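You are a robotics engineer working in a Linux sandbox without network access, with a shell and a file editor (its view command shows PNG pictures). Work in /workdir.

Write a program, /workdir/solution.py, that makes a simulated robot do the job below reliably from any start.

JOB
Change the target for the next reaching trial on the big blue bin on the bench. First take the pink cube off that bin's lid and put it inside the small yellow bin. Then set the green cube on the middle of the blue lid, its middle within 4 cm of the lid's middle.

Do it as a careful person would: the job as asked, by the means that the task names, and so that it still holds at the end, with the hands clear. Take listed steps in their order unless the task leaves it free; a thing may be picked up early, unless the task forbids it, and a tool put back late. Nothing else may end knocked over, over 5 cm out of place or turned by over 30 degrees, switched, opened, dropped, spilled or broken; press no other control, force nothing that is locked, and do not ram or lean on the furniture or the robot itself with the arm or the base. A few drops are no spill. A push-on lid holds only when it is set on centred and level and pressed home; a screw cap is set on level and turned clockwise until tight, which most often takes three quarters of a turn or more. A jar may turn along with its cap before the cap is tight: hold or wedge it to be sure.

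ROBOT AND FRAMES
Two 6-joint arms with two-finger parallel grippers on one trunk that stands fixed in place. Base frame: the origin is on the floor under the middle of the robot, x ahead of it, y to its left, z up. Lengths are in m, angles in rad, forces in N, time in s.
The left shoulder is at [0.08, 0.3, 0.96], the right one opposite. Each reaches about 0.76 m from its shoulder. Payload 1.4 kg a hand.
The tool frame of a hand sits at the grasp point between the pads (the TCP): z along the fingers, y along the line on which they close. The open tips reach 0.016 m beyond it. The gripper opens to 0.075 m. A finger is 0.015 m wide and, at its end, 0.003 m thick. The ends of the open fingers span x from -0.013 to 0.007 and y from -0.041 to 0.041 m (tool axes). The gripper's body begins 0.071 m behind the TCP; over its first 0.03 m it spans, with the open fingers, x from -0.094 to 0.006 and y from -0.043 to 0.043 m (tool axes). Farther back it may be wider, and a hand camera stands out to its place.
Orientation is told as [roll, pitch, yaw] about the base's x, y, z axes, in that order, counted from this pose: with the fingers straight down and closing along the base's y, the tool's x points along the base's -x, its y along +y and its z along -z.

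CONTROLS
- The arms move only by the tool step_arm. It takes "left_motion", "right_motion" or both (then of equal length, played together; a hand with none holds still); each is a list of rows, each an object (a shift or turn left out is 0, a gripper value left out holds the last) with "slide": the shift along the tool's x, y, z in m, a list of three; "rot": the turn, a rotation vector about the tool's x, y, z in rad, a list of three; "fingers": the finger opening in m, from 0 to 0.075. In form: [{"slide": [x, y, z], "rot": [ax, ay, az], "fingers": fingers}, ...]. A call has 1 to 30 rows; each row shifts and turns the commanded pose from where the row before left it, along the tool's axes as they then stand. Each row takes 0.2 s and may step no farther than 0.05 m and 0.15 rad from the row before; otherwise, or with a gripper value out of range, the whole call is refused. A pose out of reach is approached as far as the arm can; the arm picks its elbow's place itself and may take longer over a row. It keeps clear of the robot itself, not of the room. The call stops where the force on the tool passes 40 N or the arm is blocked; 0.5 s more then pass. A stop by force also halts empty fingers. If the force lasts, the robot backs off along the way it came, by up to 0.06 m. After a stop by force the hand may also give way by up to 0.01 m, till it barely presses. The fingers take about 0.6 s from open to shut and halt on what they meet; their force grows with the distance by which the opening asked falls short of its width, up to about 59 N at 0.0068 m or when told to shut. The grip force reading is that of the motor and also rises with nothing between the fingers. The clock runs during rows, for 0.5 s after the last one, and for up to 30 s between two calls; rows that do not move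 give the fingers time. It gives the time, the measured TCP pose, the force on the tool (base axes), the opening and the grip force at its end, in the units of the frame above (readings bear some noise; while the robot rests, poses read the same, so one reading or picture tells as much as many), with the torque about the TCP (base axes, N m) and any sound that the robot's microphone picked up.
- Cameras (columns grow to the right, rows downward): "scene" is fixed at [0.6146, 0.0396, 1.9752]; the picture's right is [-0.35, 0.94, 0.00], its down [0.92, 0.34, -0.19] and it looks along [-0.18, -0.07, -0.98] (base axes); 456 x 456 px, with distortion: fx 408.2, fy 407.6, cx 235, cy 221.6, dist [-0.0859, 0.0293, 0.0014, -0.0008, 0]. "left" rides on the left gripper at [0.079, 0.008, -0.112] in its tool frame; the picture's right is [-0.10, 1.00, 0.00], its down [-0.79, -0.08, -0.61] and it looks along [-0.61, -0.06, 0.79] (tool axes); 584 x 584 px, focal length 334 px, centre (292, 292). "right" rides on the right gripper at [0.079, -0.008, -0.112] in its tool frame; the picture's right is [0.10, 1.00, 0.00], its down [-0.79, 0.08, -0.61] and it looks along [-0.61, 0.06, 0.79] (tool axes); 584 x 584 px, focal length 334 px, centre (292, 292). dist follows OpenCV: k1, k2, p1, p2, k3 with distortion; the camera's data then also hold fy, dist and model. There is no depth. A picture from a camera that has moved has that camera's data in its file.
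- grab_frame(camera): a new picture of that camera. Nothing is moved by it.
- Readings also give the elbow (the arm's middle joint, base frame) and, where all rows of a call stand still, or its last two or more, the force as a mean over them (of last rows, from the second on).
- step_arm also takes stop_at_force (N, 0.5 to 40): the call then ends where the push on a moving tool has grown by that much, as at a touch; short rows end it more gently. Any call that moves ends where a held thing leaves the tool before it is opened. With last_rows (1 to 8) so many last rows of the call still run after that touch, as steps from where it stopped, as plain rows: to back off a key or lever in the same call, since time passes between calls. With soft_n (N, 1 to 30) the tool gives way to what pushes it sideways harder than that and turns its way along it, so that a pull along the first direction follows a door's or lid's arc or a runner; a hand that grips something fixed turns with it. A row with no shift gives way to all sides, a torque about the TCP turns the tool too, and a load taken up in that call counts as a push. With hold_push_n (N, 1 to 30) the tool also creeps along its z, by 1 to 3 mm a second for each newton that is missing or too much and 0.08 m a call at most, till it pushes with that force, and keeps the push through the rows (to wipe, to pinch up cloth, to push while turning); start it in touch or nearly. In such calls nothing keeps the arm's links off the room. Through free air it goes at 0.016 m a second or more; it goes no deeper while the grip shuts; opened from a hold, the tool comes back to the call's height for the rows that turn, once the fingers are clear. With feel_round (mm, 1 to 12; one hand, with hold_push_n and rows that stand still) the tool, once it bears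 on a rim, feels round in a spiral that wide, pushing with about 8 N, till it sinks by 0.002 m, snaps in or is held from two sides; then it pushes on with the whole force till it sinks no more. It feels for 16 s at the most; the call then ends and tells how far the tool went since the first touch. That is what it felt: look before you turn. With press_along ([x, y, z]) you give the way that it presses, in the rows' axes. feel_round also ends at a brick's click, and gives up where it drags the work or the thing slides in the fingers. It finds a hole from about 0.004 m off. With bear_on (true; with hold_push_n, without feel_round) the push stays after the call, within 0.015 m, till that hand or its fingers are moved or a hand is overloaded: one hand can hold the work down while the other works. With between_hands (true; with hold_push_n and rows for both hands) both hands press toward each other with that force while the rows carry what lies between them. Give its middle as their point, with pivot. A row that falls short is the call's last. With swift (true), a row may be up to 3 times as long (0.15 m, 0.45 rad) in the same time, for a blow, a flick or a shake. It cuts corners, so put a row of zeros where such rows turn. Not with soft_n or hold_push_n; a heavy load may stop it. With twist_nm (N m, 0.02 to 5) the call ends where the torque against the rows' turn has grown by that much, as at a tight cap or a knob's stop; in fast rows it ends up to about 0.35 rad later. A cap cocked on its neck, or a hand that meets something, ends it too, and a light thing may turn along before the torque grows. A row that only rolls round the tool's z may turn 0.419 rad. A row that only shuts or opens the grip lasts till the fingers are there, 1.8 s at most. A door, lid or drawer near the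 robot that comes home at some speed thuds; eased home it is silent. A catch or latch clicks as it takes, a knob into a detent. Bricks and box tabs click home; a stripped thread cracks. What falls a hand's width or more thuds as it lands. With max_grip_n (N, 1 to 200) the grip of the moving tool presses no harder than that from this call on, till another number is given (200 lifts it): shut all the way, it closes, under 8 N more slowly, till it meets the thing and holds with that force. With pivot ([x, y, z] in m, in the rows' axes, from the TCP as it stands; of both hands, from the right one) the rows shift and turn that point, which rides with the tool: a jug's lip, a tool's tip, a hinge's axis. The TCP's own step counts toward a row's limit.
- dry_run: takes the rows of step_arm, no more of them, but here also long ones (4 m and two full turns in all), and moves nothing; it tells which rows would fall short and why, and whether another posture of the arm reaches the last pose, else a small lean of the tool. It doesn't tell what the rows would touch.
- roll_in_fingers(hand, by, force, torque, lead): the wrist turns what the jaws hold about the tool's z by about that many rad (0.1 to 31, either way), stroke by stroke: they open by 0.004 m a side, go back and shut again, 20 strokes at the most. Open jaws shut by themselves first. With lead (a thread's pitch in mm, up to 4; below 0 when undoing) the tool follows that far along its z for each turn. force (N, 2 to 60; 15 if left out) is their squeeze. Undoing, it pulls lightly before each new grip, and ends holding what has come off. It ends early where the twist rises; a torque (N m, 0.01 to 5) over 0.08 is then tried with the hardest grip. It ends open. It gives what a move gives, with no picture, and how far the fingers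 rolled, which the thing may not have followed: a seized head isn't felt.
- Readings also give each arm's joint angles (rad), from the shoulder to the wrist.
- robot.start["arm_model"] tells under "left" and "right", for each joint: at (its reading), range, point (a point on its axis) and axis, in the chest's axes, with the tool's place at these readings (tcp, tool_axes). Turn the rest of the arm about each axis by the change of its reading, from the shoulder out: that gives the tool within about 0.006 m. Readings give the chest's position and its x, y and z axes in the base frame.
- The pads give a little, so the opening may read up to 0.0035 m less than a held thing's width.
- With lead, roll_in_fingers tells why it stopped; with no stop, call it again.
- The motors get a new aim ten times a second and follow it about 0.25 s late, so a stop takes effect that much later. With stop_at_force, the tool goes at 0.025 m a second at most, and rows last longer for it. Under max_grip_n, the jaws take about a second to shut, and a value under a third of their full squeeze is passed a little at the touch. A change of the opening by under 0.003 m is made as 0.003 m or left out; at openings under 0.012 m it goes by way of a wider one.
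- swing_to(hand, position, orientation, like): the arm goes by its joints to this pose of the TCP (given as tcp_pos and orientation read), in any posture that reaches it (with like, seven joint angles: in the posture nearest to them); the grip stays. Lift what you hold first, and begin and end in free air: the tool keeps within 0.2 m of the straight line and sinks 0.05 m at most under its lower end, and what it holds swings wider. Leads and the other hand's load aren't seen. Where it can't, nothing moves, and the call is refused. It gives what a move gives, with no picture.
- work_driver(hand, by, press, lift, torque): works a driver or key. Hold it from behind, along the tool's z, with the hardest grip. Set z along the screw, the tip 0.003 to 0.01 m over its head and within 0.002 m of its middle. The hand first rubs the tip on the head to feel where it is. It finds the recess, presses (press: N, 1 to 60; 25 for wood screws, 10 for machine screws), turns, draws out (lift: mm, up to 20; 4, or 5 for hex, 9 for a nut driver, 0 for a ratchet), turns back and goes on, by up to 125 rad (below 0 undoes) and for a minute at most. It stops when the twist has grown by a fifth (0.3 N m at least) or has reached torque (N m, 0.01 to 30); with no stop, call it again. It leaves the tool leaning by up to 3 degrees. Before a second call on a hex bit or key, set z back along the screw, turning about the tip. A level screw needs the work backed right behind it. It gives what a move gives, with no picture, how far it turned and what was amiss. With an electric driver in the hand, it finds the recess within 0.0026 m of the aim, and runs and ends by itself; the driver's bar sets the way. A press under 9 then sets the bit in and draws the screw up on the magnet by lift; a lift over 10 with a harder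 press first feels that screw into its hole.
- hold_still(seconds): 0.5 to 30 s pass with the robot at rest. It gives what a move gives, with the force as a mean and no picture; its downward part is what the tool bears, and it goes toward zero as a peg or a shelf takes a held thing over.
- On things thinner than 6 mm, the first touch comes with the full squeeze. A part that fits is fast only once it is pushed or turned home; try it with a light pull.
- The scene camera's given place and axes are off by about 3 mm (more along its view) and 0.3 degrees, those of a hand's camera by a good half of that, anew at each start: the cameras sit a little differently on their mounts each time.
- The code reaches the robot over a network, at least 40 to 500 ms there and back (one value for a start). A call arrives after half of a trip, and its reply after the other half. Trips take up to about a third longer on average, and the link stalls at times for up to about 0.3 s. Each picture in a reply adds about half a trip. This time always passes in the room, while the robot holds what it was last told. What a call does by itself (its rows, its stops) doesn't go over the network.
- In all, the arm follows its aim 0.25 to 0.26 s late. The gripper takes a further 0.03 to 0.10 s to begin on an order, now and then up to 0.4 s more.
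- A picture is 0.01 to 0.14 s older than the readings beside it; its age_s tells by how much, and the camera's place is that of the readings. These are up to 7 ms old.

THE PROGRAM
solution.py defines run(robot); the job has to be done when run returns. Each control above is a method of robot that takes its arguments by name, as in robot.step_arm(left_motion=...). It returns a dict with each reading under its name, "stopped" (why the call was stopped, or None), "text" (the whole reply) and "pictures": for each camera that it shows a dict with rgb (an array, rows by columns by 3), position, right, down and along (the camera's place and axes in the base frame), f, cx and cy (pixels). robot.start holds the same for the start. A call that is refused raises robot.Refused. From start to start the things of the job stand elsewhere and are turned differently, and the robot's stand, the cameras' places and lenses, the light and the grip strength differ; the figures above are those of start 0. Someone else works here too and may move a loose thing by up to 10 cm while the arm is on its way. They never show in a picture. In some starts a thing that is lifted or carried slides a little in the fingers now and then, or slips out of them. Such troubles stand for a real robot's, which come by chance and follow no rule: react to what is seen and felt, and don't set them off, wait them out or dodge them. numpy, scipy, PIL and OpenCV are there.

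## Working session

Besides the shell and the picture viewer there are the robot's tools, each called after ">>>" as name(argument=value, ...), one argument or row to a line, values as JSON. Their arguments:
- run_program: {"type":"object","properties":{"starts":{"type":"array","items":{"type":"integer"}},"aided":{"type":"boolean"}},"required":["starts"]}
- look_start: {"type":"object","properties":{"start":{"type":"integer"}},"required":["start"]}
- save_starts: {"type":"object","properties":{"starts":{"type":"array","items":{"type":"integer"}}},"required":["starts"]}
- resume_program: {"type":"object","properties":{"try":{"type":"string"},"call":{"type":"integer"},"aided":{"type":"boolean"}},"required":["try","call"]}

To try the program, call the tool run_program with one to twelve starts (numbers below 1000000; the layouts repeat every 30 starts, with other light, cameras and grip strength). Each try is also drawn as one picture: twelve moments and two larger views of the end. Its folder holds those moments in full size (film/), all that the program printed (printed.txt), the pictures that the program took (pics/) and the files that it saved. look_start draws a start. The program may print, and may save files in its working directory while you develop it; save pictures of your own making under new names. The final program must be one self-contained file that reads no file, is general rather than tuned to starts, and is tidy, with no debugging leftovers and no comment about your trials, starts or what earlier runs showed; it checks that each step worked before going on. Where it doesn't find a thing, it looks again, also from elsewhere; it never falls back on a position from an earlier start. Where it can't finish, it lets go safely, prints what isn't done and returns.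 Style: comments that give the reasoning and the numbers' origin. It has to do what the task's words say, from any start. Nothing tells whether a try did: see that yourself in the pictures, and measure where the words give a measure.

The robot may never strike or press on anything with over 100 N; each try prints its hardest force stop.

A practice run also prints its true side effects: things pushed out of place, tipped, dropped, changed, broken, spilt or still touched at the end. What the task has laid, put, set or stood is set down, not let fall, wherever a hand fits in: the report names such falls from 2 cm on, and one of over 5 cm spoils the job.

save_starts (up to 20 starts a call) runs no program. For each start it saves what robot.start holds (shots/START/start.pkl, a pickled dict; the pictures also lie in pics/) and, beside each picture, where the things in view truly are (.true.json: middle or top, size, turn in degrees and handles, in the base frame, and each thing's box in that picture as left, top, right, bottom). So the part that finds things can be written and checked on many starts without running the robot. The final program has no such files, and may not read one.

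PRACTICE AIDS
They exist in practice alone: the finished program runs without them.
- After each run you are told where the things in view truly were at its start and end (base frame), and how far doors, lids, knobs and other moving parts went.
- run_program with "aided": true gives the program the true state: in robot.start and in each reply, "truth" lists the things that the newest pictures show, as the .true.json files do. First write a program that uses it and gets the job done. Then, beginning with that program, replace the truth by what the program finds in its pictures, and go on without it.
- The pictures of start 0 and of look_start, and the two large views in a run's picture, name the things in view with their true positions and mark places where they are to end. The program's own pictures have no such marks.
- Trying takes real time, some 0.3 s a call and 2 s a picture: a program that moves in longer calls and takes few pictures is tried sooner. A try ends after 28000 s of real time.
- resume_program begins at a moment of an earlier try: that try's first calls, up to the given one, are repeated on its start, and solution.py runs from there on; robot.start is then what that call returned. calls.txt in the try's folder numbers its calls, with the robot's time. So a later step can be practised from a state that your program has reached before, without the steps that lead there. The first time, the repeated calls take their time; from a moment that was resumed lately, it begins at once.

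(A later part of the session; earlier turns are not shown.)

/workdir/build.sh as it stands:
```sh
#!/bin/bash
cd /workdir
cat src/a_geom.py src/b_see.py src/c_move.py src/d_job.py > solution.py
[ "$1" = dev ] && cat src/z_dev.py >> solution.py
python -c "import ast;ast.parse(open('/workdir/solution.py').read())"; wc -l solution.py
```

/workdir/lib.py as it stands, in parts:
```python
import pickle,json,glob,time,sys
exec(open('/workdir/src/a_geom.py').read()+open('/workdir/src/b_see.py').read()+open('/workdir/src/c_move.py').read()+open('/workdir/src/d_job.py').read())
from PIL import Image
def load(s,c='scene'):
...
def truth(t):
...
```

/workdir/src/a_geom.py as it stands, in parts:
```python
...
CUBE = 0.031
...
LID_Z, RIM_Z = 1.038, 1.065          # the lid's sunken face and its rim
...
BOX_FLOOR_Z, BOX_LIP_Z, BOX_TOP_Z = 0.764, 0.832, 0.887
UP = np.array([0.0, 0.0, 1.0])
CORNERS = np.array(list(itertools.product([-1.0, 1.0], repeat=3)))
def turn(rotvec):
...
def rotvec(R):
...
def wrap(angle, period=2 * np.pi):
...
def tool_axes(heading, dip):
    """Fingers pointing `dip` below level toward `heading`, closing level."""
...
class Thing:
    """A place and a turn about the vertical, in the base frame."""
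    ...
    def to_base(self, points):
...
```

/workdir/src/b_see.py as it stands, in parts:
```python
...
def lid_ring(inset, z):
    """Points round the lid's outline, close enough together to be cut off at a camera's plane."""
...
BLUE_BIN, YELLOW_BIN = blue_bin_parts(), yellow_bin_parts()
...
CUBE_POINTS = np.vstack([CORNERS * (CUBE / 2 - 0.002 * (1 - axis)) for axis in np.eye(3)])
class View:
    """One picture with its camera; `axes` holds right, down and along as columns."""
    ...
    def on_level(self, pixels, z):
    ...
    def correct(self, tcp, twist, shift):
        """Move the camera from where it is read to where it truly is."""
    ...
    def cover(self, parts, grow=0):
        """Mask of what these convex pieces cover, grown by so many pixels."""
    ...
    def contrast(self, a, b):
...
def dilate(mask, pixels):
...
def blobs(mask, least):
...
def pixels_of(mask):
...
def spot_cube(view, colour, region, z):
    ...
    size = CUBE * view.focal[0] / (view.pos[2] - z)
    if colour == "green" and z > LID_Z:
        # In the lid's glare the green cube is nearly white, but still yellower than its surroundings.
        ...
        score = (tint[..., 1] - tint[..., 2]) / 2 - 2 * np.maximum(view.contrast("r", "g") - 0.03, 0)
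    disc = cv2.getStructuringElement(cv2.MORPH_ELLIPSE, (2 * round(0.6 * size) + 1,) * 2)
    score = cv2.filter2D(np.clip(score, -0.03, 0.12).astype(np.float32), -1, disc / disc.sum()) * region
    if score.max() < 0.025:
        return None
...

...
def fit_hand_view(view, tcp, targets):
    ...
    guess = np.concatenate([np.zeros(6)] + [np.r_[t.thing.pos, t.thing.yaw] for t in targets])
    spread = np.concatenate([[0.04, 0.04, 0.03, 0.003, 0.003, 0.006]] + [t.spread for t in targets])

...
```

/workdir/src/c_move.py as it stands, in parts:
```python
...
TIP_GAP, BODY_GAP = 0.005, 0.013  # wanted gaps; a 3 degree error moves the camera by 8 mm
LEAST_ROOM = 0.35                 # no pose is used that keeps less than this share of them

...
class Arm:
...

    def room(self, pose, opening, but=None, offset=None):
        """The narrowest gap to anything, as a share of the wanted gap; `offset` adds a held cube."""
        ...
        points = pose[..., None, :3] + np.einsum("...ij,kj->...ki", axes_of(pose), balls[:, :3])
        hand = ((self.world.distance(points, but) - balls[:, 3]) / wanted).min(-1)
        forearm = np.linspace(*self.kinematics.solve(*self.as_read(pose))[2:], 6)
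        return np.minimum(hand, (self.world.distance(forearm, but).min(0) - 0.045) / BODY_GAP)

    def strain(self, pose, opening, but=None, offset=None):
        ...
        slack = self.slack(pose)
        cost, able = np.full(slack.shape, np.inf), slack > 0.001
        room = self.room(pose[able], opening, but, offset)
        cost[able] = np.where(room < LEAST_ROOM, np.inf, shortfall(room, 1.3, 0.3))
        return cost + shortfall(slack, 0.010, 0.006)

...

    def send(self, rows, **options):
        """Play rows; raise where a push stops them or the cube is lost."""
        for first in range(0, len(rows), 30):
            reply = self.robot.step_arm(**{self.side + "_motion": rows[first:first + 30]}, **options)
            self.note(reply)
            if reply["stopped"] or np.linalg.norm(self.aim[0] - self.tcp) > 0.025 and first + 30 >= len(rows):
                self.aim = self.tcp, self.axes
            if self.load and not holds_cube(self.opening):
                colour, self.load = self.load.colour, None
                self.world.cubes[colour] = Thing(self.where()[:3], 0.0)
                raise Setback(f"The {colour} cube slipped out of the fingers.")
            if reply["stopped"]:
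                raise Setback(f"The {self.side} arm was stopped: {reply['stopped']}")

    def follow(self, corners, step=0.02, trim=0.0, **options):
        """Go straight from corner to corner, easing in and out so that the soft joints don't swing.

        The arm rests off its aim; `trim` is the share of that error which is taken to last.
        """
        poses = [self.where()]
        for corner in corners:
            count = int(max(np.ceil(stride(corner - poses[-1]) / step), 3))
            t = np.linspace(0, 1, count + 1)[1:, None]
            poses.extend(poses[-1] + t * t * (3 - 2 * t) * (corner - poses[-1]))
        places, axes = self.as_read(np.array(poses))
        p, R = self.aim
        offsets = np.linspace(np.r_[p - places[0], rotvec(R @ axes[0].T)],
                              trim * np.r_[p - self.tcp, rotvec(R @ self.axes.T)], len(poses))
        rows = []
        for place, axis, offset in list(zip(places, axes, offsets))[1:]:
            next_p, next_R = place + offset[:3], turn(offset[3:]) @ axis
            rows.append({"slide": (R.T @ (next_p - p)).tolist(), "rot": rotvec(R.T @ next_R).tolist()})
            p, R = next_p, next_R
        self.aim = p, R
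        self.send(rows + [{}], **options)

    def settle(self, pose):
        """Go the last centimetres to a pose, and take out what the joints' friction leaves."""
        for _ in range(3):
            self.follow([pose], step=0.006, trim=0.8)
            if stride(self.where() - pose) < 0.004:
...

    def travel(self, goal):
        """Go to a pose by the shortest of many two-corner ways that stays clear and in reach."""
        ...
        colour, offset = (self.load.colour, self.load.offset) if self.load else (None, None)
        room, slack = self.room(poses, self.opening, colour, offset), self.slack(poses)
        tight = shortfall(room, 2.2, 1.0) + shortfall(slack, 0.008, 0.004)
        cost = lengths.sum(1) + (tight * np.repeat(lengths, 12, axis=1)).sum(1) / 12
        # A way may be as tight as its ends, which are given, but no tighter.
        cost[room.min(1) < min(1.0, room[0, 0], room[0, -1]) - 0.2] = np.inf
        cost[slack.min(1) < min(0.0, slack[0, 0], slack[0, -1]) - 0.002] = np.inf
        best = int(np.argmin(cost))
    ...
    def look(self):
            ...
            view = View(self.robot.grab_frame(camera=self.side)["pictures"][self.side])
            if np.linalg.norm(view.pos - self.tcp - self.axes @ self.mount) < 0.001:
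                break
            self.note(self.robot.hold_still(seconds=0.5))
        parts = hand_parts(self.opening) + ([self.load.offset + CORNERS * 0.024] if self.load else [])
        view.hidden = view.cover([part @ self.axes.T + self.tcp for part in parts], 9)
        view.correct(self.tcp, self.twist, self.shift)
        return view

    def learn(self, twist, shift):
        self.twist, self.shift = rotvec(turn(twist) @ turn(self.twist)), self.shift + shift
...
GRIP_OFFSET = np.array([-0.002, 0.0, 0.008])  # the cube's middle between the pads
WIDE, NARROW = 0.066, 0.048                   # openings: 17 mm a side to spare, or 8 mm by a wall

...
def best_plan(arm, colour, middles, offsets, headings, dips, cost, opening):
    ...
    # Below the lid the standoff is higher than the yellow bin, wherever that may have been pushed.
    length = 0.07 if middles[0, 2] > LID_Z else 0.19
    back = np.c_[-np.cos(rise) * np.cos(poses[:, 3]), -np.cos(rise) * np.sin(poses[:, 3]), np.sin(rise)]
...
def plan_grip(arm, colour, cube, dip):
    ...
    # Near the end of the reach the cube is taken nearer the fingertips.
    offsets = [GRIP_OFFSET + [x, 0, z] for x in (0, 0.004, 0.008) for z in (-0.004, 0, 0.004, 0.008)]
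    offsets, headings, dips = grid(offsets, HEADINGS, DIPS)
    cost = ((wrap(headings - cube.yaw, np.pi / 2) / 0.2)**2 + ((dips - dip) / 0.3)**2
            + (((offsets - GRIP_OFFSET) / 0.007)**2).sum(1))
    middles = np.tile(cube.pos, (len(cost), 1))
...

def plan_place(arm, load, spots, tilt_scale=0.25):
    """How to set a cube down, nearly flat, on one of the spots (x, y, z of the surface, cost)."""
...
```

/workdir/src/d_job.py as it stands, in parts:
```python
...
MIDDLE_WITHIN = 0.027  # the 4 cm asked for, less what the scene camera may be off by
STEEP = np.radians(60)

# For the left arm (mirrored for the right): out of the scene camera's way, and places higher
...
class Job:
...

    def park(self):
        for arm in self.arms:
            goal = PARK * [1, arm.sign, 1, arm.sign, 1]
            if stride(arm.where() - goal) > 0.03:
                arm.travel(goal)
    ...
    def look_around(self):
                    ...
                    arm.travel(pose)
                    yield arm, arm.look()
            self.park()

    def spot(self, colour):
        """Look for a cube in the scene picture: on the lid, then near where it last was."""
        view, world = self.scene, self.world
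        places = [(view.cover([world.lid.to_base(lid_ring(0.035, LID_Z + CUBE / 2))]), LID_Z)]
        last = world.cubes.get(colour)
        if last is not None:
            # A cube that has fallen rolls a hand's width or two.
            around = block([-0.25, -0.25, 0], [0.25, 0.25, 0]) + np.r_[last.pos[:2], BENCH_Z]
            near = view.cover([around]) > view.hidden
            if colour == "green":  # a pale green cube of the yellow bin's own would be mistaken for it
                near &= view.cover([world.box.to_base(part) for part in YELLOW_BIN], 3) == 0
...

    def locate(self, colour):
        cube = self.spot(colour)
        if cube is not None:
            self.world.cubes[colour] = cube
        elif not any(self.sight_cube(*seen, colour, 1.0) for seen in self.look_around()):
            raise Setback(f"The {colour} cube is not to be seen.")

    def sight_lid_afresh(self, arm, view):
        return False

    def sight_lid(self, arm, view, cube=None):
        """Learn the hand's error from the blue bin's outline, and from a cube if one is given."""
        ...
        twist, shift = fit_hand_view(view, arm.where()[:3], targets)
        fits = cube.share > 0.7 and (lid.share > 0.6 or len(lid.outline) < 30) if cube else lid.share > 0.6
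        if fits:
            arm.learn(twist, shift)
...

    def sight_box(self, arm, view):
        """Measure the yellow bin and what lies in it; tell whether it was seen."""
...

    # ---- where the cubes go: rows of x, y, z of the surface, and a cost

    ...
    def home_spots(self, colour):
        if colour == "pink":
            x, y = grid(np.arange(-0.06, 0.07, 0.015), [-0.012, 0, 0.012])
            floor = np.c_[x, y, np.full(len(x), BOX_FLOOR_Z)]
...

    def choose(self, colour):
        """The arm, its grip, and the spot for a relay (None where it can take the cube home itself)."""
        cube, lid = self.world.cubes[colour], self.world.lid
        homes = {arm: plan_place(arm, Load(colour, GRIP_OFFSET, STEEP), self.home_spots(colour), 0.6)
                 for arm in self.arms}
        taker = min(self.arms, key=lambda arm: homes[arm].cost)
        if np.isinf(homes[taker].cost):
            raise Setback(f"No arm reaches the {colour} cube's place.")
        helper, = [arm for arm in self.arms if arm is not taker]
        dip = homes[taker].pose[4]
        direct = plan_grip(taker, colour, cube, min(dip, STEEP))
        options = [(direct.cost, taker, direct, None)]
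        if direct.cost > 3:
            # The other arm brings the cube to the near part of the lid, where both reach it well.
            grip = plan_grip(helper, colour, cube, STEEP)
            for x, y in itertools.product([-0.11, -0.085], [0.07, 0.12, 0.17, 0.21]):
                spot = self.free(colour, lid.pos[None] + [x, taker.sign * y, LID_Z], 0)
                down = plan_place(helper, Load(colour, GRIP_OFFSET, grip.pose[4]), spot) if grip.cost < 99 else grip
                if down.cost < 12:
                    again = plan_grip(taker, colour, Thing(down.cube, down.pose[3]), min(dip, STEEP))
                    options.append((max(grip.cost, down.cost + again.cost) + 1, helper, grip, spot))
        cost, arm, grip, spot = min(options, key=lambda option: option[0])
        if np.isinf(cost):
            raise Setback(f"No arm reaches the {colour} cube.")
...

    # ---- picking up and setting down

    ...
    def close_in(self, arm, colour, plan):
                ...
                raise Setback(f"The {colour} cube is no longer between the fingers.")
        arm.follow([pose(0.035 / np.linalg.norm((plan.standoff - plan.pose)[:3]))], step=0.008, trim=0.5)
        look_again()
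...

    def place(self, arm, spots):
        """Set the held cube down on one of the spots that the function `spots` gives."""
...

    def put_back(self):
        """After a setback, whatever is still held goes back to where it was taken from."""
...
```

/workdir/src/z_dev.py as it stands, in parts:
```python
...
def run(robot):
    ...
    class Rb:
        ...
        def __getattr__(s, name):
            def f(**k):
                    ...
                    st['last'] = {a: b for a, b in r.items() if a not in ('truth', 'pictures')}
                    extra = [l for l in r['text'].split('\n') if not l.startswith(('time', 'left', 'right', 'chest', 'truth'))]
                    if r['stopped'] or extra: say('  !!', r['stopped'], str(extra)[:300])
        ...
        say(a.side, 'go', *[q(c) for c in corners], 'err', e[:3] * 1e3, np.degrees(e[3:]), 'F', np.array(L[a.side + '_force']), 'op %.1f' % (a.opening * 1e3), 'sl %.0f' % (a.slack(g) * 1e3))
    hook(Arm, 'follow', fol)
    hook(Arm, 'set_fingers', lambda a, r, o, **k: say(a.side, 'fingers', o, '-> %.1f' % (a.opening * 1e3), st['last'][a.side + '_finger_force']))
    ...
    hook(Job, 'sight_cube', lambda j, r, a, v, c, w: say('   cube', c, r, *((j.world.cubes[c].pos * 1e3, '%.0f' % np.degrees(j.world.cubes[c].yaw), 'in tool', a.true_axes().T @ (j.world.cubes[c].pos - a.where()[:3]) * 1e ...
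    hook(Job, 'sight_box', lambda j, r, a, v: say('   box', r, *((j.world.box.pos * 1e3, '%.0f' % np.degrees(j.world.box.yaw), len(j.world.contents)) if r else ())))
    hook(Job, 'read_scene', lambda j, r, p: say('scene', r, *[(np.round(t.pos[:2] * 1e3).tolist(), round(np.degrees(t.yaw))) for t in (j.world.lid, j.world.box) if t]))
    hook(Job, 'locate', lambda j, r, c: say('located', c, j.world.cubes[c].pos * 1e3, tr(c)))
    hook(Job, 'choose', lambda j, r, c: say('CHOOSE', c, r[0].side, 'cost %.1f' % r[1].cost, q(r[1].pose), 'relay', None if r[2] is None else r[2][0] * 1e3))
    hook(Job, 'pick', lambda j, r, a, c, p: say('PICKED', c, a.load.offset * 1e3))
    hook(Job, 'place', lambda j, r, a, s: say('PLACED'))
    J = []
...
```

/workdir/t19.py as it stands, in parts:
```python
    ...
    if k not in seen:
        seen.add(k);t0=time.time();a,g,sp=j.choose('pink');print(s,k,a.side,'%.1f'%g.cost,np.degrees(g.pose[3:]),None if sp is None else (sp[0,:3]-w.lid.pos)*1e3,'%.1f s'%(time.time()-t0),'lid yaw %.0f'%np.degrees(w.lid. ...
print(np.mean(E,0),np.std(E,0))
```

View /tmp/a.png

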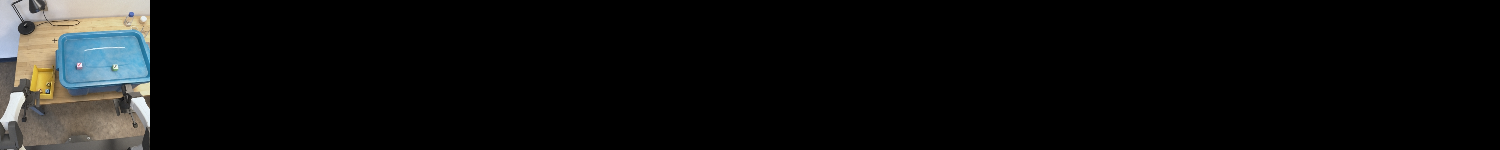

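```bash
cd /workdir && python - <<'E'
s=open('src/b_see.py').read()
a=s.index('    if colour == "green" and z > LID_Z:');b=s.index("    disc = cv2")
s=s[:a]+'''    if z > LID_Z:
        # In the lid's glare a cube is nearly white, but still redder or yellower than its surroundings.
        around = cv2.medianBlur(view.rgb.astype(np.uint8), 2 * int(1.6 * size) + 1) + 12.0
        r, g, b = np.moveaxis(np.log((view.rgb + 12) / around), -1, 0) / 2
        redness = view.contrast("r", "g") - 0.03
        score = np.minimum(r - g, redness + 0.04) if colour == "pink" else g - b - 2 * np.maximum(redness, 0)
'''+s[b:]
open('src/b_see.py','w').write(s)
E
cat > t24.py <<'E'
from lib import *
lids=[Thing(*x) for x in pickle.load(open('lids.pkl','rb'))]
E=[];F=0
for s in range(90):
    d,t=load(s);L,B,C=truth(t);v=View(d['pictures']['scene']);l=lids[s];e=[]
    reg=v.cover([l.to_base(lid_ring(.035,LID_Z+CUBE/2))])
    for c,T in zip(('pink','green'),C):
        m=spot_cube(v,c,reg,LID_Z+CUBE/2)
        e+=list(((m-l.pos)-(T.pos-L.pos))[:2]*1e3) if m is not None else [99,99]
        f=spot_cube(v,c,reg&(v.cover([T.to_base(CUBE_POINTS)],10)==0),LID_Z+CUBE/2)
        if f is not None: print('false',s,c,(f-l.pos)*1e3)
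    E.append(e)
    if np.abs(e).max()>7: print(s,np.array(e))
print(np.mean(E,0),np.std(E,0))
E
python t24.py
```

```text
false 14 green [  59.1 -104.6 1053.5]
false 37 green [ -59.   165.7 1053.5]
false 54 green [ 149.  -241.7 1053.5]
false 67 green [-138.7   31.6 1053.5]
[-0.4  1.8 -2.   1.1] [1.9 1.2 1.6 2.1]
```

```bash
cd /workdir && python - <<'E'
s=open('src/b_see.py').read()
s=s.replace("if score.max() < 0.025:","if score.max() < (0.035 if z > LID_Z else 0.02):")
s=s.replace("[[0.04, 0.04, 0.03, 0.003, 0.003, 0.006]]","[[0.04, 0.04, 0.015, 0.002, 0.002, 0.006]]")
open('src/b_see.py','w').write(s)

s=open('src/c_move.py').read()
s=s.replace('''LEAST_ROOM = 0.35 ''','''TRAVEL_GAP = 0.028                # under way the arm strays by a centimetre, and the bins are light
LEAST_SLACK = 0.005               # nearer to full stretch than this, the elbow doesn't come to rest
LEAST_ROOM = 0.35 ''')
s=s.replace("def room(self, pose, opening, but=None, offset=None):","def room(self, pose, opening, but=None, offset=None, gap=0.0):")
s=s.replace("- balls[:, 3]) / wanted).min(-1)","- balls[:, 3]) / np.maximum(wanted, gap)).min(-1)")
s=s.replace("- 0.045) / BODY_GAP)","- 0.045) / max(BODY_GAP, gap))")
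s=s.replace("slack > 0.001\n","slack > LEAST_SLACK\n").replace("shortfall(slack, 0.010, 0.006)","shortfall(slack, 0.015, 0.006)")
a=s.index("    def send(self");b=s.index("    def travel(self")
s=s[:a]+'''    def send(self, rows, **options):
        """Play rows; tell why they were stopped, if they were, and raise where the cube is lost."""
        for first in range(0, len(rows), 30):
            reply = self.robot.step_arm(**{self.side + "_motion": rows[first:first + 30]}, **options)
            self.note(reply)
            if reply["stopped"] or "out of reach" in reply["text"]:
                self.aim = self.tcp, self.axes
            if self.load and not holds_cube(self.opening):
                colour, self.load = self.load.colour, None
                self.world.cubes[colour] = Thing(self.where()[:3], 0.0)
                raise Setback(f"The {colour} cube slipped out of the fingers.")
            if reply["stopped"]:
                return reply["stopped"]
        return None

    def play(self, corners, step, trim):
        """Go straight from corner to corner, easing in and out so that the soft joints don't swing.

        The arm rests off its aim; `trim` is the share of that error which is taken to last.
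        """
        poses = [self.where()]
        for corner in corners:
            count = int(max(np.ceil(stride(corner - poses[-1]) / step), 3))
            t = np.linspace(0, 1, count + 1)[1:, None]
            poses.extend(poses[-1] + t * t * (3 - 2 * t) * (corner - poses[-1]))
        places, axes = self.as_read(np.array(poses))
        p, R = self.aim
        lag = np.r_[p - self.tcp, rotvec(R @ self.axes.T)]
        # Friction explains 12 mm at most; to aim farther off would only press on something.
        lag *= min(trim, 0.012 / max(np.linalg.norm(lag[:3]), 1e-6))
        offsets = np.linspace(np.r_[p - places[0], rotvec(R @ axes[0].T)], lag, len(poses))
        rows = []
        for place, axis, offset in list(zip(places, axes, offsets))[1:]:
            next_p, next_R = place + offset[:3], turn(offset[3:]) @ axis
            rows.append({"slide": (R.T @ (next_p - p)).tolist(), "rot": rotvec(R.T @ next_R).tolist()})
            p, R = next_p, next_R
        self.aim = p, R
        return self.send(rows + [{}])

    def follow(self, corners, step=0.02, trim=0.0):
        """Play a way. A hand that is stopped, or ends far off, backs away, for it has met something."""
        start = self.where()
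        stopped = self.play(corners, step, trim)
        if stopped or stride(self.where() - corners[-1]) > 0.022:
            here, way = self.where(), np.vstack([start, corners])
            leg = np.argmin(np.linalg.norm(np.linspace(way[:-1], way[1:], 30)[..., :3] - here[:3], axis=-1).min(0))
            back = way[leg] - way[leg + 1]
            self.aim = self.tcp, self.axes
            self.play([here + back * 0.03 / max(stride(back), 0.03) + np.r_[0.01 * UP, 0, 0]], 0.01, 0.0)
            self.aim = self.tcp, self.axes
            raise Setback(f"The {self.side} arm didn't get where it was sent. {stopped or ''}")

    def settle(self, pose):
        """Go the last centimetres to a pose, and take out what the joints' friction leaves."""
        for _ in range(3):
            self.follow([pose], step=0.006, trim=0.8)
            if stride(self.where() - pose) < 0.004:
                break

'''+s[b:]
s=s.replace('''        room, slack = self.room(poses, self.opening, colour, offset), self.slack(poses)
        tight = shortfall(room, 2.2, 1.0) + shortfall(slack, 0.008, 0.004)''','''        room, slack = self.room(poses, self.opening, colour, offset, TRAVEL_GAP), self.slack(poses)
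        tight = shortfall(room, 1.0, 0.2) + shortfall(slack, 0.015, 0.005)''')
s=s.replace("min(1.0, room[0, 0], room[0, -1]) - 0.2]","min(0.6, room[0, 0], room[0, -1]) - 0.1]")
s=s.replace("min(0.0, slack[0, 0], slack[0, -1]) - 0.002]","min(LEAST_SLACK, slack[0, 0], slack[0, -1]) - 0.002]")
s=s.replace("self.axes @ self.mount) < 0.001:","self.axes @ self.mount) < 0.002:")
s=s.replace('''        parts = hand_parts(self.opening) + ([self.load.offset + CORNERS * 0.024] if self.load else [])
        view.hidden = view.cover([part @ self.axes.T + self.tcp for part in parts], 9)
''','''        view.hidden = view.cover([part @ self.axes.T + self.tcp for part in hand_parts(self.opening)], 9)
        if self.load:
            near = view.cover([(self.load.offset + CORNERS * 0.03) @ self.axes.T + self.tcp])
            for seed in blobs((cube_score(view, self.load.colour) > 0) & near, 300)[:1]:
                view.hidden |= dilate(cube_mask(view, seed), 7)
''')
s=s.replace("length = 0.07 if middles[0, 2] > LID_Z else 0.19","length = 0.07 if middles[0, 2] > LID_Z else 0.15")
s=s.replace("for z in (-0.004, 0, 0.004, 0.008)]","for z in (-0.004, 0, 0.003, 0.006)]").replace("(((offsets - GRIP_OFFSET) / 0.007)**2)","(((offsets - GRIP_OFFSET) / [0.007, 1, 0.005])**2)")
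a=s.index("def plan_place")
s=s[:a]+'''def plan_place(arm, load, spots, heading=None):
    """How to set a cube down, nearly flat, on one of the spots (x, y, z of the surface, cost).

    A load without a dip is one not yet picked up, which can still be taken to suit.
    """
    spots, headings, dips = grid(spots, HEADINGS, DIPS)
    tilt = np.zeros(len(dips)) if load.dip is None else dips - load.dip
    middles = spots[:, :3] + np.outer(CUBE / 2 * (np.cos(tilt) + np.abs(np.sin(tilt))), UP)
    # Tilted by less than 45 degrees, a cube settles on the face that it stood on.
    cost = spots[:, 3] + (tilt / 0.25)**2 + 99 * (np.abs(tilt) > np.radians(33)) + ((dips - STEEP) / 0.6)**2
    if heading is not None:
        cost += ((headings - heading) / 0.1)**2
    return best_plan(arm, load.colour, middles, np.tile(load.offset, (len(cost), 1)), headings, dips, cost, NARROW)


def plan_relay(colour, giver, giver_dip, taker, taker_dip, spots):
    """Cost, spot and heading at which one arm best sets a cube down for the other to take."""
    spot, headings, dips = grid(spots, HEADINGS, DIPS)
    poses = np.c_[spot[:, :3] + CUBE / 2 * UP - tool_axes(headings, dips) @ GRIP_OFFSET, headings, dips]
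    give, take = [(arm.strain(poses, WIDE, colour) + ((dips - dip) / 0.25)**2).reshape(len(spots), -1, len(DIPS)).min(2)
                  for arm, dip in ((giver, giver_dip), (taker, taker_dip))]
    skew = (wrap(HEADINGS[:, None] - HEADINGS, np.pi / 2) / 0.2)**2
    cost = spots[:, 3:] + give + (take[:, None] + skew).min(2)
    i, j = np.unravel_index(np.argmin(cost), cost.shape)
    return cost[i, j], spots[i:i + 1], HEADINGS[j]
'''
s=s.replace("WIDE, NARROW = 0.066","STEEP = np.radians(60)                        # a dip at which the hand is well clear of the surface\nWIDE, NARROW = 0.066")
open('src/c_move.py','w').write(s)

s=open('src/d_job.py').read()
s=s.replace("STEEP = np.radians(60)\n","")
s=s.replace('''    def park(self):
        for arm in self.arms:
            goal = PARK * [1, arm.sign, 1, arm.sign, 1]
            if stride(arm.where() - goal) > 0.03:''','''    def park(self, but=None):
        for arm in self.arms:
            goal = PARK * [1, arm.sign, 1, arm.sign, 1]
            if arm is not but and stride(arm.where() - goal) > 0.03:''')
s=s.replace('''        for arm in self.arms:
            for lookout in LOOKOUTS:''','''        for arm in self.arms:
            self.park(but=arm)
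            for lookout in LOOKOUTS:''').replace('''                    yield arm, arm.look()
            self.park()
''','''                    yield arm, arm.look()

    def look_into_box(self, arm):
        """From above the yellow bin, where a held cube doesn't hide the bin's front end."""
        box = self.world.box
        back, swing, dip = grid([0.03, 0.05, 0.08], np.radians([0, -12, 12]), np.radians([60, 55, 50]))
        poses = np.c_[box.to_base(np.outer(back, [-1, 0, 0]) + 1.03 * UP), wrap(box.yaw, np.pi) + swing, dip]
        cost = arm.strain(poses, arm.opening) + back / 0.04 + np.abs(swing) / 0.2 + (STEEP - dip) / 0.1
        cost += shortfall(arm.room(poses, arm.opening, gap=TRAVEL_GAP), 1.2, 0.1)
        if np.isfinite(cost.min()):
            arm.travel(poses[np.argmin(cost)])
            yield arm, arm.look()
''')
a=s.index("    def locate(self");b=s.index("    def sight_lid_afresh")
s=s[:a]+'''    def locate(self, colour):
        last, cube = self.world.cubes.get(colour), self.spot(colour)
        if cube is not None:
            self.world.cubes[colour] = cube
            return
        # The walls or the blue bin may hide the yellow bin's floor from the scene camera.
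        first = self.look_into_box(self.arms[0]) if last is not None and self.in_box(last.pos) else []
        if not any(self.sight_cube(*seen, colour, 1.0) for seen in itertools.chain(first, self.look_around())):
            raise Setback(f"The {colour} cube is not to be seen.")

'''+s[b:]
a=s.index("    def sight_box(self");b=s.index("    # ---- where the cubes go")
s=s[:a]+'''    def sight_box(self, arm, view, search=True):
        """Measure the yellow bin and what lies in it, where it is expected or else anywhere."""
        world = self.world
        view.hidden = dilate(view.hidden, 2)
        for mask in blobs(yellow_mask(view) > view.hidden, 3000)[:2]:
            outline = box_outline(view, mask)
            guesses = [(world.box, (0.01, 0.01, 1e-4, 0.05))] if world.box else []
            if search:
                # The near end may be out of the picture, so the bin may lie nearer than its pixels.
                middle = np.median(view.on_level(pixels_of(mask)[::20], BOX_LIP_Z), axis=0) * [1, 1, 0]
                guesses += [(Thing(middle - short * view.axes[:, 2] * [1, 1, 0], arm.where()[3] + by), (0.04, 0.04, 1e-4, 0.2))
                            for by in (0, 0.5, -0.5, np.pi, np.pi / 2, -np.pi / 2) for short in (0.05, 0)]
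            for guess, spread in guesses:
                box = Target(guess, YELLOW_BIN, outline, spread)
                twist, shift = fit_hand_view(view, arm.where()[:3], [box])
                if box.share > 0.82 and len(outline) > 80 and arm.plausible(twist, shift):
                    view.correct(arm.where()[:3], twist, shift)
                    arm.learn(twist, shift)
                    world.box = box.thing
                    world.contents = np.vstack([world.contents, box_contents(view, box.thing)])
                    return True
        return False

'''+s[b:]
s=s.replace('''        fits = cube.share > 0.7 and (lid.share > 0.6 or len(lid.outline) < 30) if cube else lid.share > 0.6
''','''        fits = cube.share > 0.7 and (lid.share > 0.6 or len(lid.outline) < 30) if cube else lid.share > 0.7
        fits = fits and arm.plausible(twist, shift)
''')
s=s.replace("np.arange(-0.06, 0.07, 0.015), [-0.012, 0, 0.012]","np.arange(-0.06, 0.08, 0.012), [-0.012, 0, 0.012]")
a=s.index("    def choose(self");b=s.index("    # ---- picking up")
s=s[:a]+'''    def choose(self, colour):
        """The arm, its grip, and the spot and heading for a relay (None where none is needed)."""
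        cube, lid = self.world.cubes[colour], self.world.lid
        homes = {arm: plan_place(arm, Load(colour, GRIP_OFFSET, None), self.home_spots(colour)) for arm in self.arms}
        taker = min(self.arms, key=lambda arm: homes[arm].cost)
        if np.isinf(homes[taker].cost):
            raise Setback(f"No arm reaches the {colour} cube's place.")
        giver, = [arm for arm in self.arms if arm is not taker]
        dip = homes[taker].pose[4]
        direct = plan_grip(taker, colour, cube, dip)
        grip = plan_grip(giver, colour, cube, STEEP) if direct.cost > 3 else Plan()
        if grip.cost + 1 < direct.cost:
            # The other arm first brings the cube to the near corner of the lid, which both reach.
            x, y = grid([-0.12, -0.10, -0.08], taker.sign * np.arange(0.07, 0.23, 0.03))
            spots = self.free(colour, lid.pos + np.c_[x, y, np.full(len(x), LID_Z)], np.zeros(len(x)))
            cost, spot, heading = plan_relay(colour, giver, grip.pose[4], taker, dip, spots)
            if cost + 1 < direct.cost:
                return giver, grip, (spot, heading)
        if np.isinf(direct.cost):
            raise Setback(f"No arm reaches the {colour} cube.")
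        return taker, direct, None

'''+s[b:]
s=s.replace("step=0.008, trim=0.5)","step=0.008)")
a=s.index("    def place(self");b=s.index("    def put_back")
s=s[:a]+'''    def measure_box(self, arm):
        self.world.contents = np.zeros((0, 3))
        if not any(self.sight_box(*seen) for seen in itertools.chain(self.look_into_box(arm), self.look_around())):
            raise Setback("The hands don't see the yellow bin.")

    def place(self, arm, spots, heading=None):
        """Set the held cube down on one of the spots that the function `spots` gives."""
        load, measured = arm.load, False
        boxed = self.in_box(spots()[0, :3])
        for _ in range(5):
            if boxed and not measured:
                self.measure_box(arm)
            plan = plan_place(arm, load, spots(), heading)
            if np.isinf(plan.cost):
                raise Setback(f"The {arm.side} arm can't set the {load.colour} cube down there.")
            if measured and stride(arm.where() - plan.standoff) < 0.04:
                break
            arm.travel(plan.standoff)
            heading = plan.pose[3]
            measured = self.sight_box(arm, arm.look(), search=False) if boxed else self.sight_lid(arm, arm.look())
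            if not measured and not boxed:
                self.read_scene(self.robot.grab_frame(camera="scene")["pictures"]["scene"])
        else:
            raise Setback(f"The place for the {load.colour} cube doesn't stay where it is seen.")
        way = plan.standoff - plan.pose
        arm.follow([plan.standoff] * boxed + [plan.pose + way * 0.025 / np.linalg.norm(way[:3])], step=0.01)
        arm.settle(plan.pose)
        self.world.cubes[load.colour] = Thing(plan.cube, plan.pose[3])
        self.let_go(arm, plan)

    def carry(self, colour):
        arm, grip, relay = self.choose(colour)
        self.park(but=arm)
        self.pick(arm, colour, grip)
        if relay is None:
            self.place(arm, lambda: self.home_spots(colour))
        else:
            self.place(arm, lambda: relay[0], relay[1])

'''+s[b:]
open('src/d_job.py','w').write(s)
s=open('src/c_move.py').read()
s=s.replace('''    def learn(self''','''    def plausible(self, twist, shift):
        """Whether the hand can be off by this much more: in all, by 8 degrees and 25 mm at most."""
        return np.linalg.norm(self.twist + twist) < np.radians(8) and abs(self.shift[2] + shift[2]) < 0.025

    def learn(self''')
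open('src/c_move.py','w').write(s)
s=open('src/z_dev.py').read()
s=s.replace("hook(Arm, 'follow', fol)","hook(Arm, 'play', lambda a, r, c, st_, tr_: fol(a, r, c))\n    hook(Arm, 'follow', lambda *a, **k: None)\n    hook(Arm, 'travel', lambda *a, **k: None)")
s=s.replace("lambda j, r, a, v: say('   box'","lambda j, r, a, v, search=True: say('   box'").replace("r[2][0] * 1e3))","(r[2][0][0] * 1e3, round(np.degrees(r[2][1])))))").replace("lambda j, r, a, s: say('PLACED')","lambda j, r, *a: say('PLACED')")
s=s.replace("if not l.startswith(('time', 'left', 'right', 'chest', 'truth'))]","if not l.startswith(('time', 'left_', 'right_', 'chest', 'truth', 'stops so')) and 'allow a turn' not in l]")
open('src/z_dev.py','w').write(s)
E
./build.sh dev; sed -i 's/(sp\[0,:3\]-w.lid.pos)\*1e3/((sp[0][0,:3]-w.lid.pos)*1e3,np.degrees(sp[1]))/' t19.py; python t19.py; sed -i 's/,1.05)/,None)/; s/,\.6)/)/g; s/Load(.pink.,GRIP_OFFSET,1.05)/Load("pink",GRIP_OFFSET,None)/' t18.py; python t18.py
```

```text
1272 solution.py
0 (0.61, -0.25) right 1.1 [ 0. 48.] (array([-120.,  220., 1038.]), np.float64(50.0)) 2.4 s lid yaw 0
1 (0.66, -0.2) right 11.9 [ 0. 36.] (array([-120.,  190., 1038.]), np.float64(-14.999999999999998)) 1.8 s lid yaw 0
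2 (0.56, -0.25) right 0.6 [ 0. 56.] (array([-120.,  220., 1038.]), np.float64(35.0)) 2.9 s lid yaw -180
3 (0.61, -0.2) right 3.3 [10. 46.] (array([-120.,  220., 1038.]), np.float64(45.0)) 2.4 s lid yaw -179
4 (0.56, -0.15) right 2.3 [10. 48.] (array([-120.,  220., 1038.]), np.float64(45.0)) 2.6 s lid yaw 0
7 no box
11 (0.61, -0.15) left 6.4 [-10.  46.] None 2.1 s lid yaw -179
20 (0.56, -0.2) right 0.9 [ 0. 50.] (array([-120.,  220., 1038.]), np.float64(50.0)) 2.8 s lid yaw 0
25 (0.66, -0.25) right 6.8 [ 0. 40.] (array([-120.,  190., 1038.]), np.float64(-20.0)) 1.8 s lid yaw 180
[-0.4  1.8 -2.   1.1] [1.9 1.2 1.6 2.1]
0 (np.float64(0.61), np.float64(-0.25))
   left pink: c14.6 h-75 d28 up60 ln-6 op66 off[-2 14]
   right pink: c0.8 h0 d48 up60 ln-6 op66 off[-2 11]
   mid: c0.7 h5 d48 up50 ln0 op48 off[-2  8]
   green: c0.3 h0 d48 up60 ln0 op66 off[2 8]
   box: c0.8 h-15 d70 up70 ln0 op48 off[-2  8] [ 60.   -0.  779.5] 1.2 s
1 (np.float64(0.66), np.float64(-0.2))
   left pink: -
   right pink: c9.6 h0 d36 up60 ln-6 op66 off[-2 14]
   mid: c2.4 h20 d38 up60 ln-6 op48 off[-2  8]
   green: c0.3 h0 d38 up60 ln0 op66 off[2 8]
   box: c3.5 h10 d62 up85 ln-6 op48 off[-2  8] [ 60.   -0.  779.5] 0.6 s
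2 (np.float64(0.56), np.float64(-0.25))
   left pink: c5.8 h-75 d36 up60 ln-6 op66 off[-2 14]
   right pink: c0.5 h0 d54 up60 ln-6 op66 off[2 8]
   mid: c0.5 h10 d56 up50 ln0 op48 off[-2  8]
   green: c0.3 h0 d56 up60 ln0 op66 off[2 8]
   box: c0.3 h25 d78 up60 ln0 op48 off[-2  8] [ 45.   -0.  779.5] 1.4 s
3 (np.float64(0.61), np.float64(-0.2))
   left pink: c9.8 h-5 d36 up60 ln-6 op66 off[-2 14]
   right pink: c3.4 h5 d44 up60 ln-6 op66 off[-2 14]
   mid: c0.7 h15 d46 up50 ln0 op48 off[-2  8]
   green: c0.3 h0 d46 up60 ln0 op66 off[2 8]
   box: c0.8 h25 d78 up60 ln0 op48 off[-2  8] [ 45.    0.  779.5] 1.1 s
4 (np.float64(0.56), np.float64(-0.15))
   left pink: c0.8 h0 d48 up60 ln-6 op66 off[-2 11]
   right pink: c2.8 h5 d46 up50 ln-6 op66 off[-2 11]
   mid: c0.6 h20 d52 up50 ln0 op48 off[-2  8]
   green: c0.3 h0 d52 up60 ln0 op66 off[2 8]
   box: c0.3 h5 d80 up60 ln0 op48 off[-2  8] [ 45.   -0.  779.5] 1.3 s
11 (np.float64(0.61), np.float64(-0.15))
   left pink: c4.8 h-5 d44 up50 ln-6 op66 off[-2 14]
   right pink: c8.7 h0 d36 up60 ln-6 op66 off[-2 14]
   mid: c0.8 h15 d42 up60 ln0 op48 off[-2  8]
   green: c0.3 h0 d42 up60 ln0 op66 off[2 8]
   box: c0.6 h-20 d78 up60 ln0 op48 off[-2  8] [ 45.   -0.  779.5] 1.4 s
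20 (np.float64(0.56), np.float64(-0.2))
   left pink: c3.9 h-10 d46 up50 ln-6 op66 off[-2 14]
   right pink: c0.7 h0 d50 up60 ln-6 op66 off[-2 11]
   mid: c0.5 h20 d54 up50 ln0 op48 off[-2  8]
   green: c0.3 h0 d54 up60 ln0 op66 off[2 8]
   box: c0.3 h5 d78 up60 ln0 op48 off[-2  8] [ 45.   -0.  779.5] 1.3 s
25 (np.float64(0.66), np.float64(-0.25))
   left pink: -
   right pink: c6.6 h5 d42 up60 ln-6 op66 off[-2 14]
   mid: c2.0 h20 d38 up50 ln0 op48 off[-2  8]
   green: c0.3 h0 d38 up60 ln0 op66 off[2 8]
   box: c3.0 h5 d64 up85 ln-6 op48 off[-2  8] [ 60.    0.  779.5] 0.8 s
```

```bash
cd /workdir && sed -i 's/dip = homes\[taker\].pose\[4\]/dip = min(homes[taker].pose[4], STEEP)/' src/d_job.py && ./build.sh dev
```

```text
1272 solution.py
```

>>> run_program(
  starts=[4,0,2,3,11,15,20,25],
  aided=true,
)

```text
start 4: the program ran to its end; ended at 102 s after 45 calls; force stops 0; side effects: none; picture: runs/009_start4/film.png
truly, at the start (base frame, m): cube middle [0.5, 0.02, 1.054], turned 0.0 degrees; cube bin middle [0.485, 0.331, 0.822], turned 98.0 degrees; cube middle [0.47, -0.2, 1.054], turned 0.0 degrees; rover bin lid panel top [0.56, -0.142, 1.035], turned 0.0 degrees; cube middle [0.43, 0.293, 0.779], turned -162.0 degrees; cube middle [0.421, 0.352, 0.779], turned -151.0 degrees; cube middle [0.489, 0.301, 0.779], turned 176.0 degrees; rover bin lid middle [0.56, -0.15, 1.049], turned 0.0 degrees
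truly, at the end (base frame, m): cube middle [0.559, 0.344, 0.779], turned 5.0 degrees; cube bin middle [0.485, 0.331, 0.822], turned 98.0 degrees; cube middle [0.56, -0.15, 1.05], turned 16.0 degrees; rover bin lid panel top [0.56, -0.142, 1.035], turned 0.0 degrees; cube middle [0.422, 0.352, 0.779], turned -151.0 degrees; cube middle [0.43, 0.293, 0.779], turned -162.0 degrees; rover bin lid middle [0.56, -0.15, 1.049], turned 0.0 degrees; cube middle [0.489, 0.301, 0.779], turned 176.0 degrees
Done: the pink cube is in the yellow bin and the green one on the middle of the lid.

start 0: the program ran to its end; ended at 152 s after 62 calls; force stops 0; side effects: none; picture: runs/009_start0/film.png
truly, at the start (base frame, m): cube middle [0.55, -0.08, 1.054], turned 0.0 degrees; cube bin middle [0.543, 0.224, 0.822], turned 77.0 degrees; cube middle [0.52, -0.3, 1.054], turned 0.0 degrees; rover bin lid panel top [0.61, -0.242, 1.035], turned 0.0 degrees; cube middle [0.491, 0.266, 0.779], turned -172.0 degrees; cube middle [0.478, 0.208, 0.779], turned 177.0 degrees; cube middle [0.537, 0.195, 0.779], turned 155.0 degrees; rover bin lid middle [0.61, -0.25, 1.049], turned 0.0 degrees; rover bin middle [0.61, -0.25, 0.91], turned 0.0 degrees
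truly, at the end (base frame, m): cube middle [0.604, 0.206, 0.779], turned 85.0 degrees; cube bin middle [0.543, 0.224, 0.822], turned 77.0 degrees; cube middle [0.61, -0.255, 1.05], turned 15.0 degrees; rover bin lid panel top [0.61, -0.242, 1.035], turned 0.0 degrees; rover bin lid middle [0.61, -0.25, 1.049], turned 0.0 degrees; cube middle [0.491, 0.266, 0.779], turned -172.0 degrees; rover bin middle [0.61, -0.25, 0.91], turned 0.0 degrees
Done: the pink cube is in the yellow bin and the green one on the middle of the lid.

start 2: the program ran to its end; ended at 305 s after 106 calls; force stops 0; side effects: none; picture: runs/009_start2/film.png
truly, at the start (base frame, m): cube middle [0.5, -0.08, 1.054], turned 0.0 degrees; cube bin middle [0.481, 0.26, 0.822], turned 113.0 degrees; cube middle [0.47, -0.3, 1.054], turned 0.0 degrees; rover bin lid panel top [0.56, -0.242, 1.035], turned 0.0 degrees; cube middle [0.414, 0.264, 0.779], turned -136.0 degrees; cube middle [0.438, 0.209, 0.779], turned -147.0 degrees; cube middle [0.493, 0.232, 0.779], turned -169.0 degrees; rover bin lid middle [0.56, -0.25, 1.049], turned 0.0 degrees; rover bin middle [0.56, -0.25, 0.91], turned 0.0 degrees
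truly, at the end (base frame, m): cube middle [0.441, -0.033, 1.054], turned 48.0 degrees; cube bin middle [0.481, 0.26, 0.822], turned 113.0 degrees; cube middle [0.47, -0.3, 1.054], turned 0.0 degrees; rover bin lid panel top [0.56, -0.242, 1.035], turned 0.0 degrees; rover bin lid middle [0.56, -0.25, 1.049], turned 0.0 degrees; rover bin middle [0.56, -0.25, 0.91], turned 0.0 degrees; cube middle [0.438, 0.209, 0.779], turned -147.0 degrees; cube middle [0.493, 0.232, 0.779], turned -169.0 degrees; cube middle [0.414, 0.264, 0.779], turned -136.0 degrees
The left arm didn't get where it was sent. 
The left arm didn't get where it was sent. 
The pink cube slipped out of the fingers.
The hand doesn't see the pink cube where it was.
The hand doesn't see the pink cube where it was.
The hand doesn't see the pink cube where it was.
The hand doesn't see the pink cube where it was.
The hand doesn't see the pink cube where it was.
The hand doesn't see the pink cube where it was.
The pink cube doesn't stay where it is seen.
Not done: ['pink', 'green']

start 3: the program ran to its end; ended at 146 s after 64 calls; force stops 0; side effects: none; picture: runs/009_start3/film.png
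truly, at the start (base frame, m): cube middle [0.55, -0.03, 1.054], turned 0.0 degrees; cube bin middle [0.548, 0.303, 0.822], turned 112.0 degrees; cube middle [0.52, -0.25, 1.054], turned 0.0 degrees; rover bin lid panel top [0.61, -0.192, 1.035], turned 0.0 degrees; cube middle [0.481, 0.309, 0.779], turned -137.0 degrees; cube middle [0.503, 0.253, 0.779], turned -148.0 degrees; cube middle [0.559, 0.275, 0.779], turned -170.0 degrees
truly, at the end (base frame, m): cube middle [0.614, 0.328, 0.779], turned 105.0 degrees; cube bin middle [0.548, 0.303, 0.822], turned 112.0 degrees; cube middle [0.612, -0.206, 1.05], turned 14.0 degrees; rover bin lid panel top [0.61, -0.192, 1.035], turned 0.0 degrees; cube middle [0.481, 0.309, 0.779], turned -137.0 degrees; rover bin lid middle [0.61, -0.2, 1.049], turned 0.0 degrees
Done: the pink cube is in the yellow bin and the green one on the middle of the lid.

start 11: the program ran to its end; ended at 112 s after 43 calls; force stops 0; side effects: none; picture: runs/009_start11/film.png
truly, at the start (base frame, m): cube middle [0.55, 0.02, 1.054], turned 0.0 degrees; cube bin middle [0.546, 0.287, 0.822], turned 73.0 degrees; cube middle [0.52, -0.2, 1.054], turned 0.0 degrees; rover bin lid panel top [0.61, -0.142, 1.035], turned 0.0 degrees; cube middle [0.48, 0.275, 0.779], turned 173.0 degrees; cube middle [0.497, 0.333, 0.779], turned -176.0 degrees; cube middle [0.537, 0.258, 0.779], turned 151.0 degrees
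truly, at the end (base frame, m): cube middle [0.634, 0.273, 0.779], turned 80.0 degrees; cube bin middle [0.547, 0.287, 0.822], turned 73.0 degrees; cube middle [0.615, -0.146, 1.05], turned 8.0 degrees; rover bin lid panel top [0.61, -0.142, 1.035], turned 0.0 degrees; cube middle [0.498, 0.333, 0.779], turned -176.0 degrees; cube middle [0.481, 0.275, 0.779], turned 173.0 degrees
Done: the pink cube is in the yellow bin and the green one on the middle of the lid.

start 15: the program ran to its end; ended at 197 s after 77 calls; force stops 0; side effects: none; picture: runs/009_start15/film.png
truly, at the start (base frame, m): cube middle [0.55, -0.03, 1.054], turned 0.0 degrees; cube bin middle [0.564, 0.209, 0.822], turned 92.0 degrees; cube middle [0.52, -0.25, 1.054], turned 0.0 degrees; rover bin lid panel top [0.61, -0.192, 1.035], turned 0.0 degrees; cube middle [0.503, 0.237, 0.779], turned -157.0 degrees; cube middle [0.505, 0.177, 0.779], turned -168.0 degrees; cube middle [0.565, 0.179, 0.779], turned 170.0 degrees
truly, at the end (base frame, m): cube middle [0.649, 0.214, 0.779], turned 86.0 degrees; cube bin middle [0.564, 0.209, 0.822], turned 92.0 degrees; cube middle [0.613, -0.206, 1.05], turned 20.0 degrees; rover bin lid panel top [0.61, -0.192, 1.035], turned 0.0 degrees; rover bin lid middle [0.61, -0.2, 1.049], turned 0.0 degrees
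The pink cube is no longer between the fingers.
The pink cube is no longer between the fingers.
Done: the pink cube is in the yellow bin and the green one on the middle of the lid.

start 20: the program ran to its end; ended at 238 s after 92 calls; force stops 0; side effects: none; picture: runs/009_start20/film.png
truly, at the start (base frame, m): cube middle [0.5, -0.03, 1.054], turned 0.0 degrees; cube bin middle [0.507, 0.304, 0.822], turned 98.0 degrees; cube middle [0.47, -0.25, 1.054], turned 0.0 degrees; rover bin lid panel top [0.56, -0.192, 1.035], turned 0.0 degrees; cube middle [0.444, 0.326, 0.779], turned -151.0 degrees; cube middle [0.452, 0.266, 0.779], turned -162.0 degrees; cube middle [0.511, 0.274, 0.779], turned 176.0 degrees; rover bin lid middle [0.56, -0.2, 1.049], turned 0.0 degrees; rover bin middle [0.56, -0.2, 0.91], turned 0.0 degrees
truly, at the end (base frame, m): cube middle [0.591, 0.314, 0.779], turned 92.0 degrees; cube bin middle [0.507, 0.304, 0.822], turned 98.0 degrees; cube middle [0.564, -0.203, 1.05], turned 25.0 degrees; rover bin lid panel top [0.56, -0.192, 1.035], turned 0.0 degrees; rover bin lid middle [0.56, -0.2, 1.049], turned 0.0 degrees; cube middle [0.444, 0.326, 0.779], turned -151.0 degrees; cube middle [0.452, 0.266, 0.779], turned -162.0 degrees; rover bin middle [0.56, -0.2, 0.91], turned 0.0 degrees; cube middle [0.511, 0.274, 0.779], turned 176.0 degrees
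The pink cube is no longer between the fingers.
The pink cube is no longer between the fingers.
The pink cube is no longer between the fingers.
Done: the pink cube is in the yellow bin and the green one on the middle of the lid.

start 25: the program ran to its end; ended at 400 s after 152 calls; force stops 0; side effects: none; picture: runs/009_start25/film.png
truly, at the start (base frame, m): cube middle [0.6, -0.08, 1.054], turned 0.0 degrees; cube bin middle [0.592, 0.262, 0.822], turned 104.0 degrees; cube middle [0.57, -0.3, 1.054], turned 0.0 degrees; rover bin lid panel top [0.66, -0.242, 1.035], turned 0.0 degrees; cube middle [0.527, 0.277, 0.779], turned -145.0 degrees; cube middle [0.541, 0.218, 0.779], turned -156.0 degrees; cube middle [0.599, 0.233, 0.779], turned -178.0 degrees; rover bin middle [0.66, -0.25, 0.91], turned 0.0 degrees; rover bin lid middle [0.66, -0.25, 1.049], turned 0.0 degrees
truly, at the end (base frame, m): cube middle [0.543, -0.061, 1.054], turned -22.0 degrees; cube bin middle [0.592, 0.262, 0.822], turned 104.0 degrees; cube middle [0.57, -0.3, 1.054], turned 0.0 degrees; rover bin lid panel top [0.66, -0.242, 1.035], turned 0.0 degrees; rover bin lid middle [0.66, -0.25, 1.049], turned 0.0 degrees; rover bin middle [0.66, -0.25, 0.91], turned 0.0 degrees; cube middle [0.541, 0.218, 0.779], turned -156.0 degrees
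The pink cube doesn't stay where it is seen.
The pink cube doesn't stay where it is seen.
The pink cube doesn't stay where it is seen.
The pink cube doesn't stay where it is seen.
The pink cube doesn't stay where it is seen.
The pink cube doesn't stay where it is seen.
The pink cube doesn't stay where it is seen.
The pink cube doesn't stay where it is seen.
The pink cube doesn't stay where it is seen.
The pink cube doesn't stay where it is seen.
The pink cube doesn't stay where it is seen.
Not done: ['pink', 'green']
```

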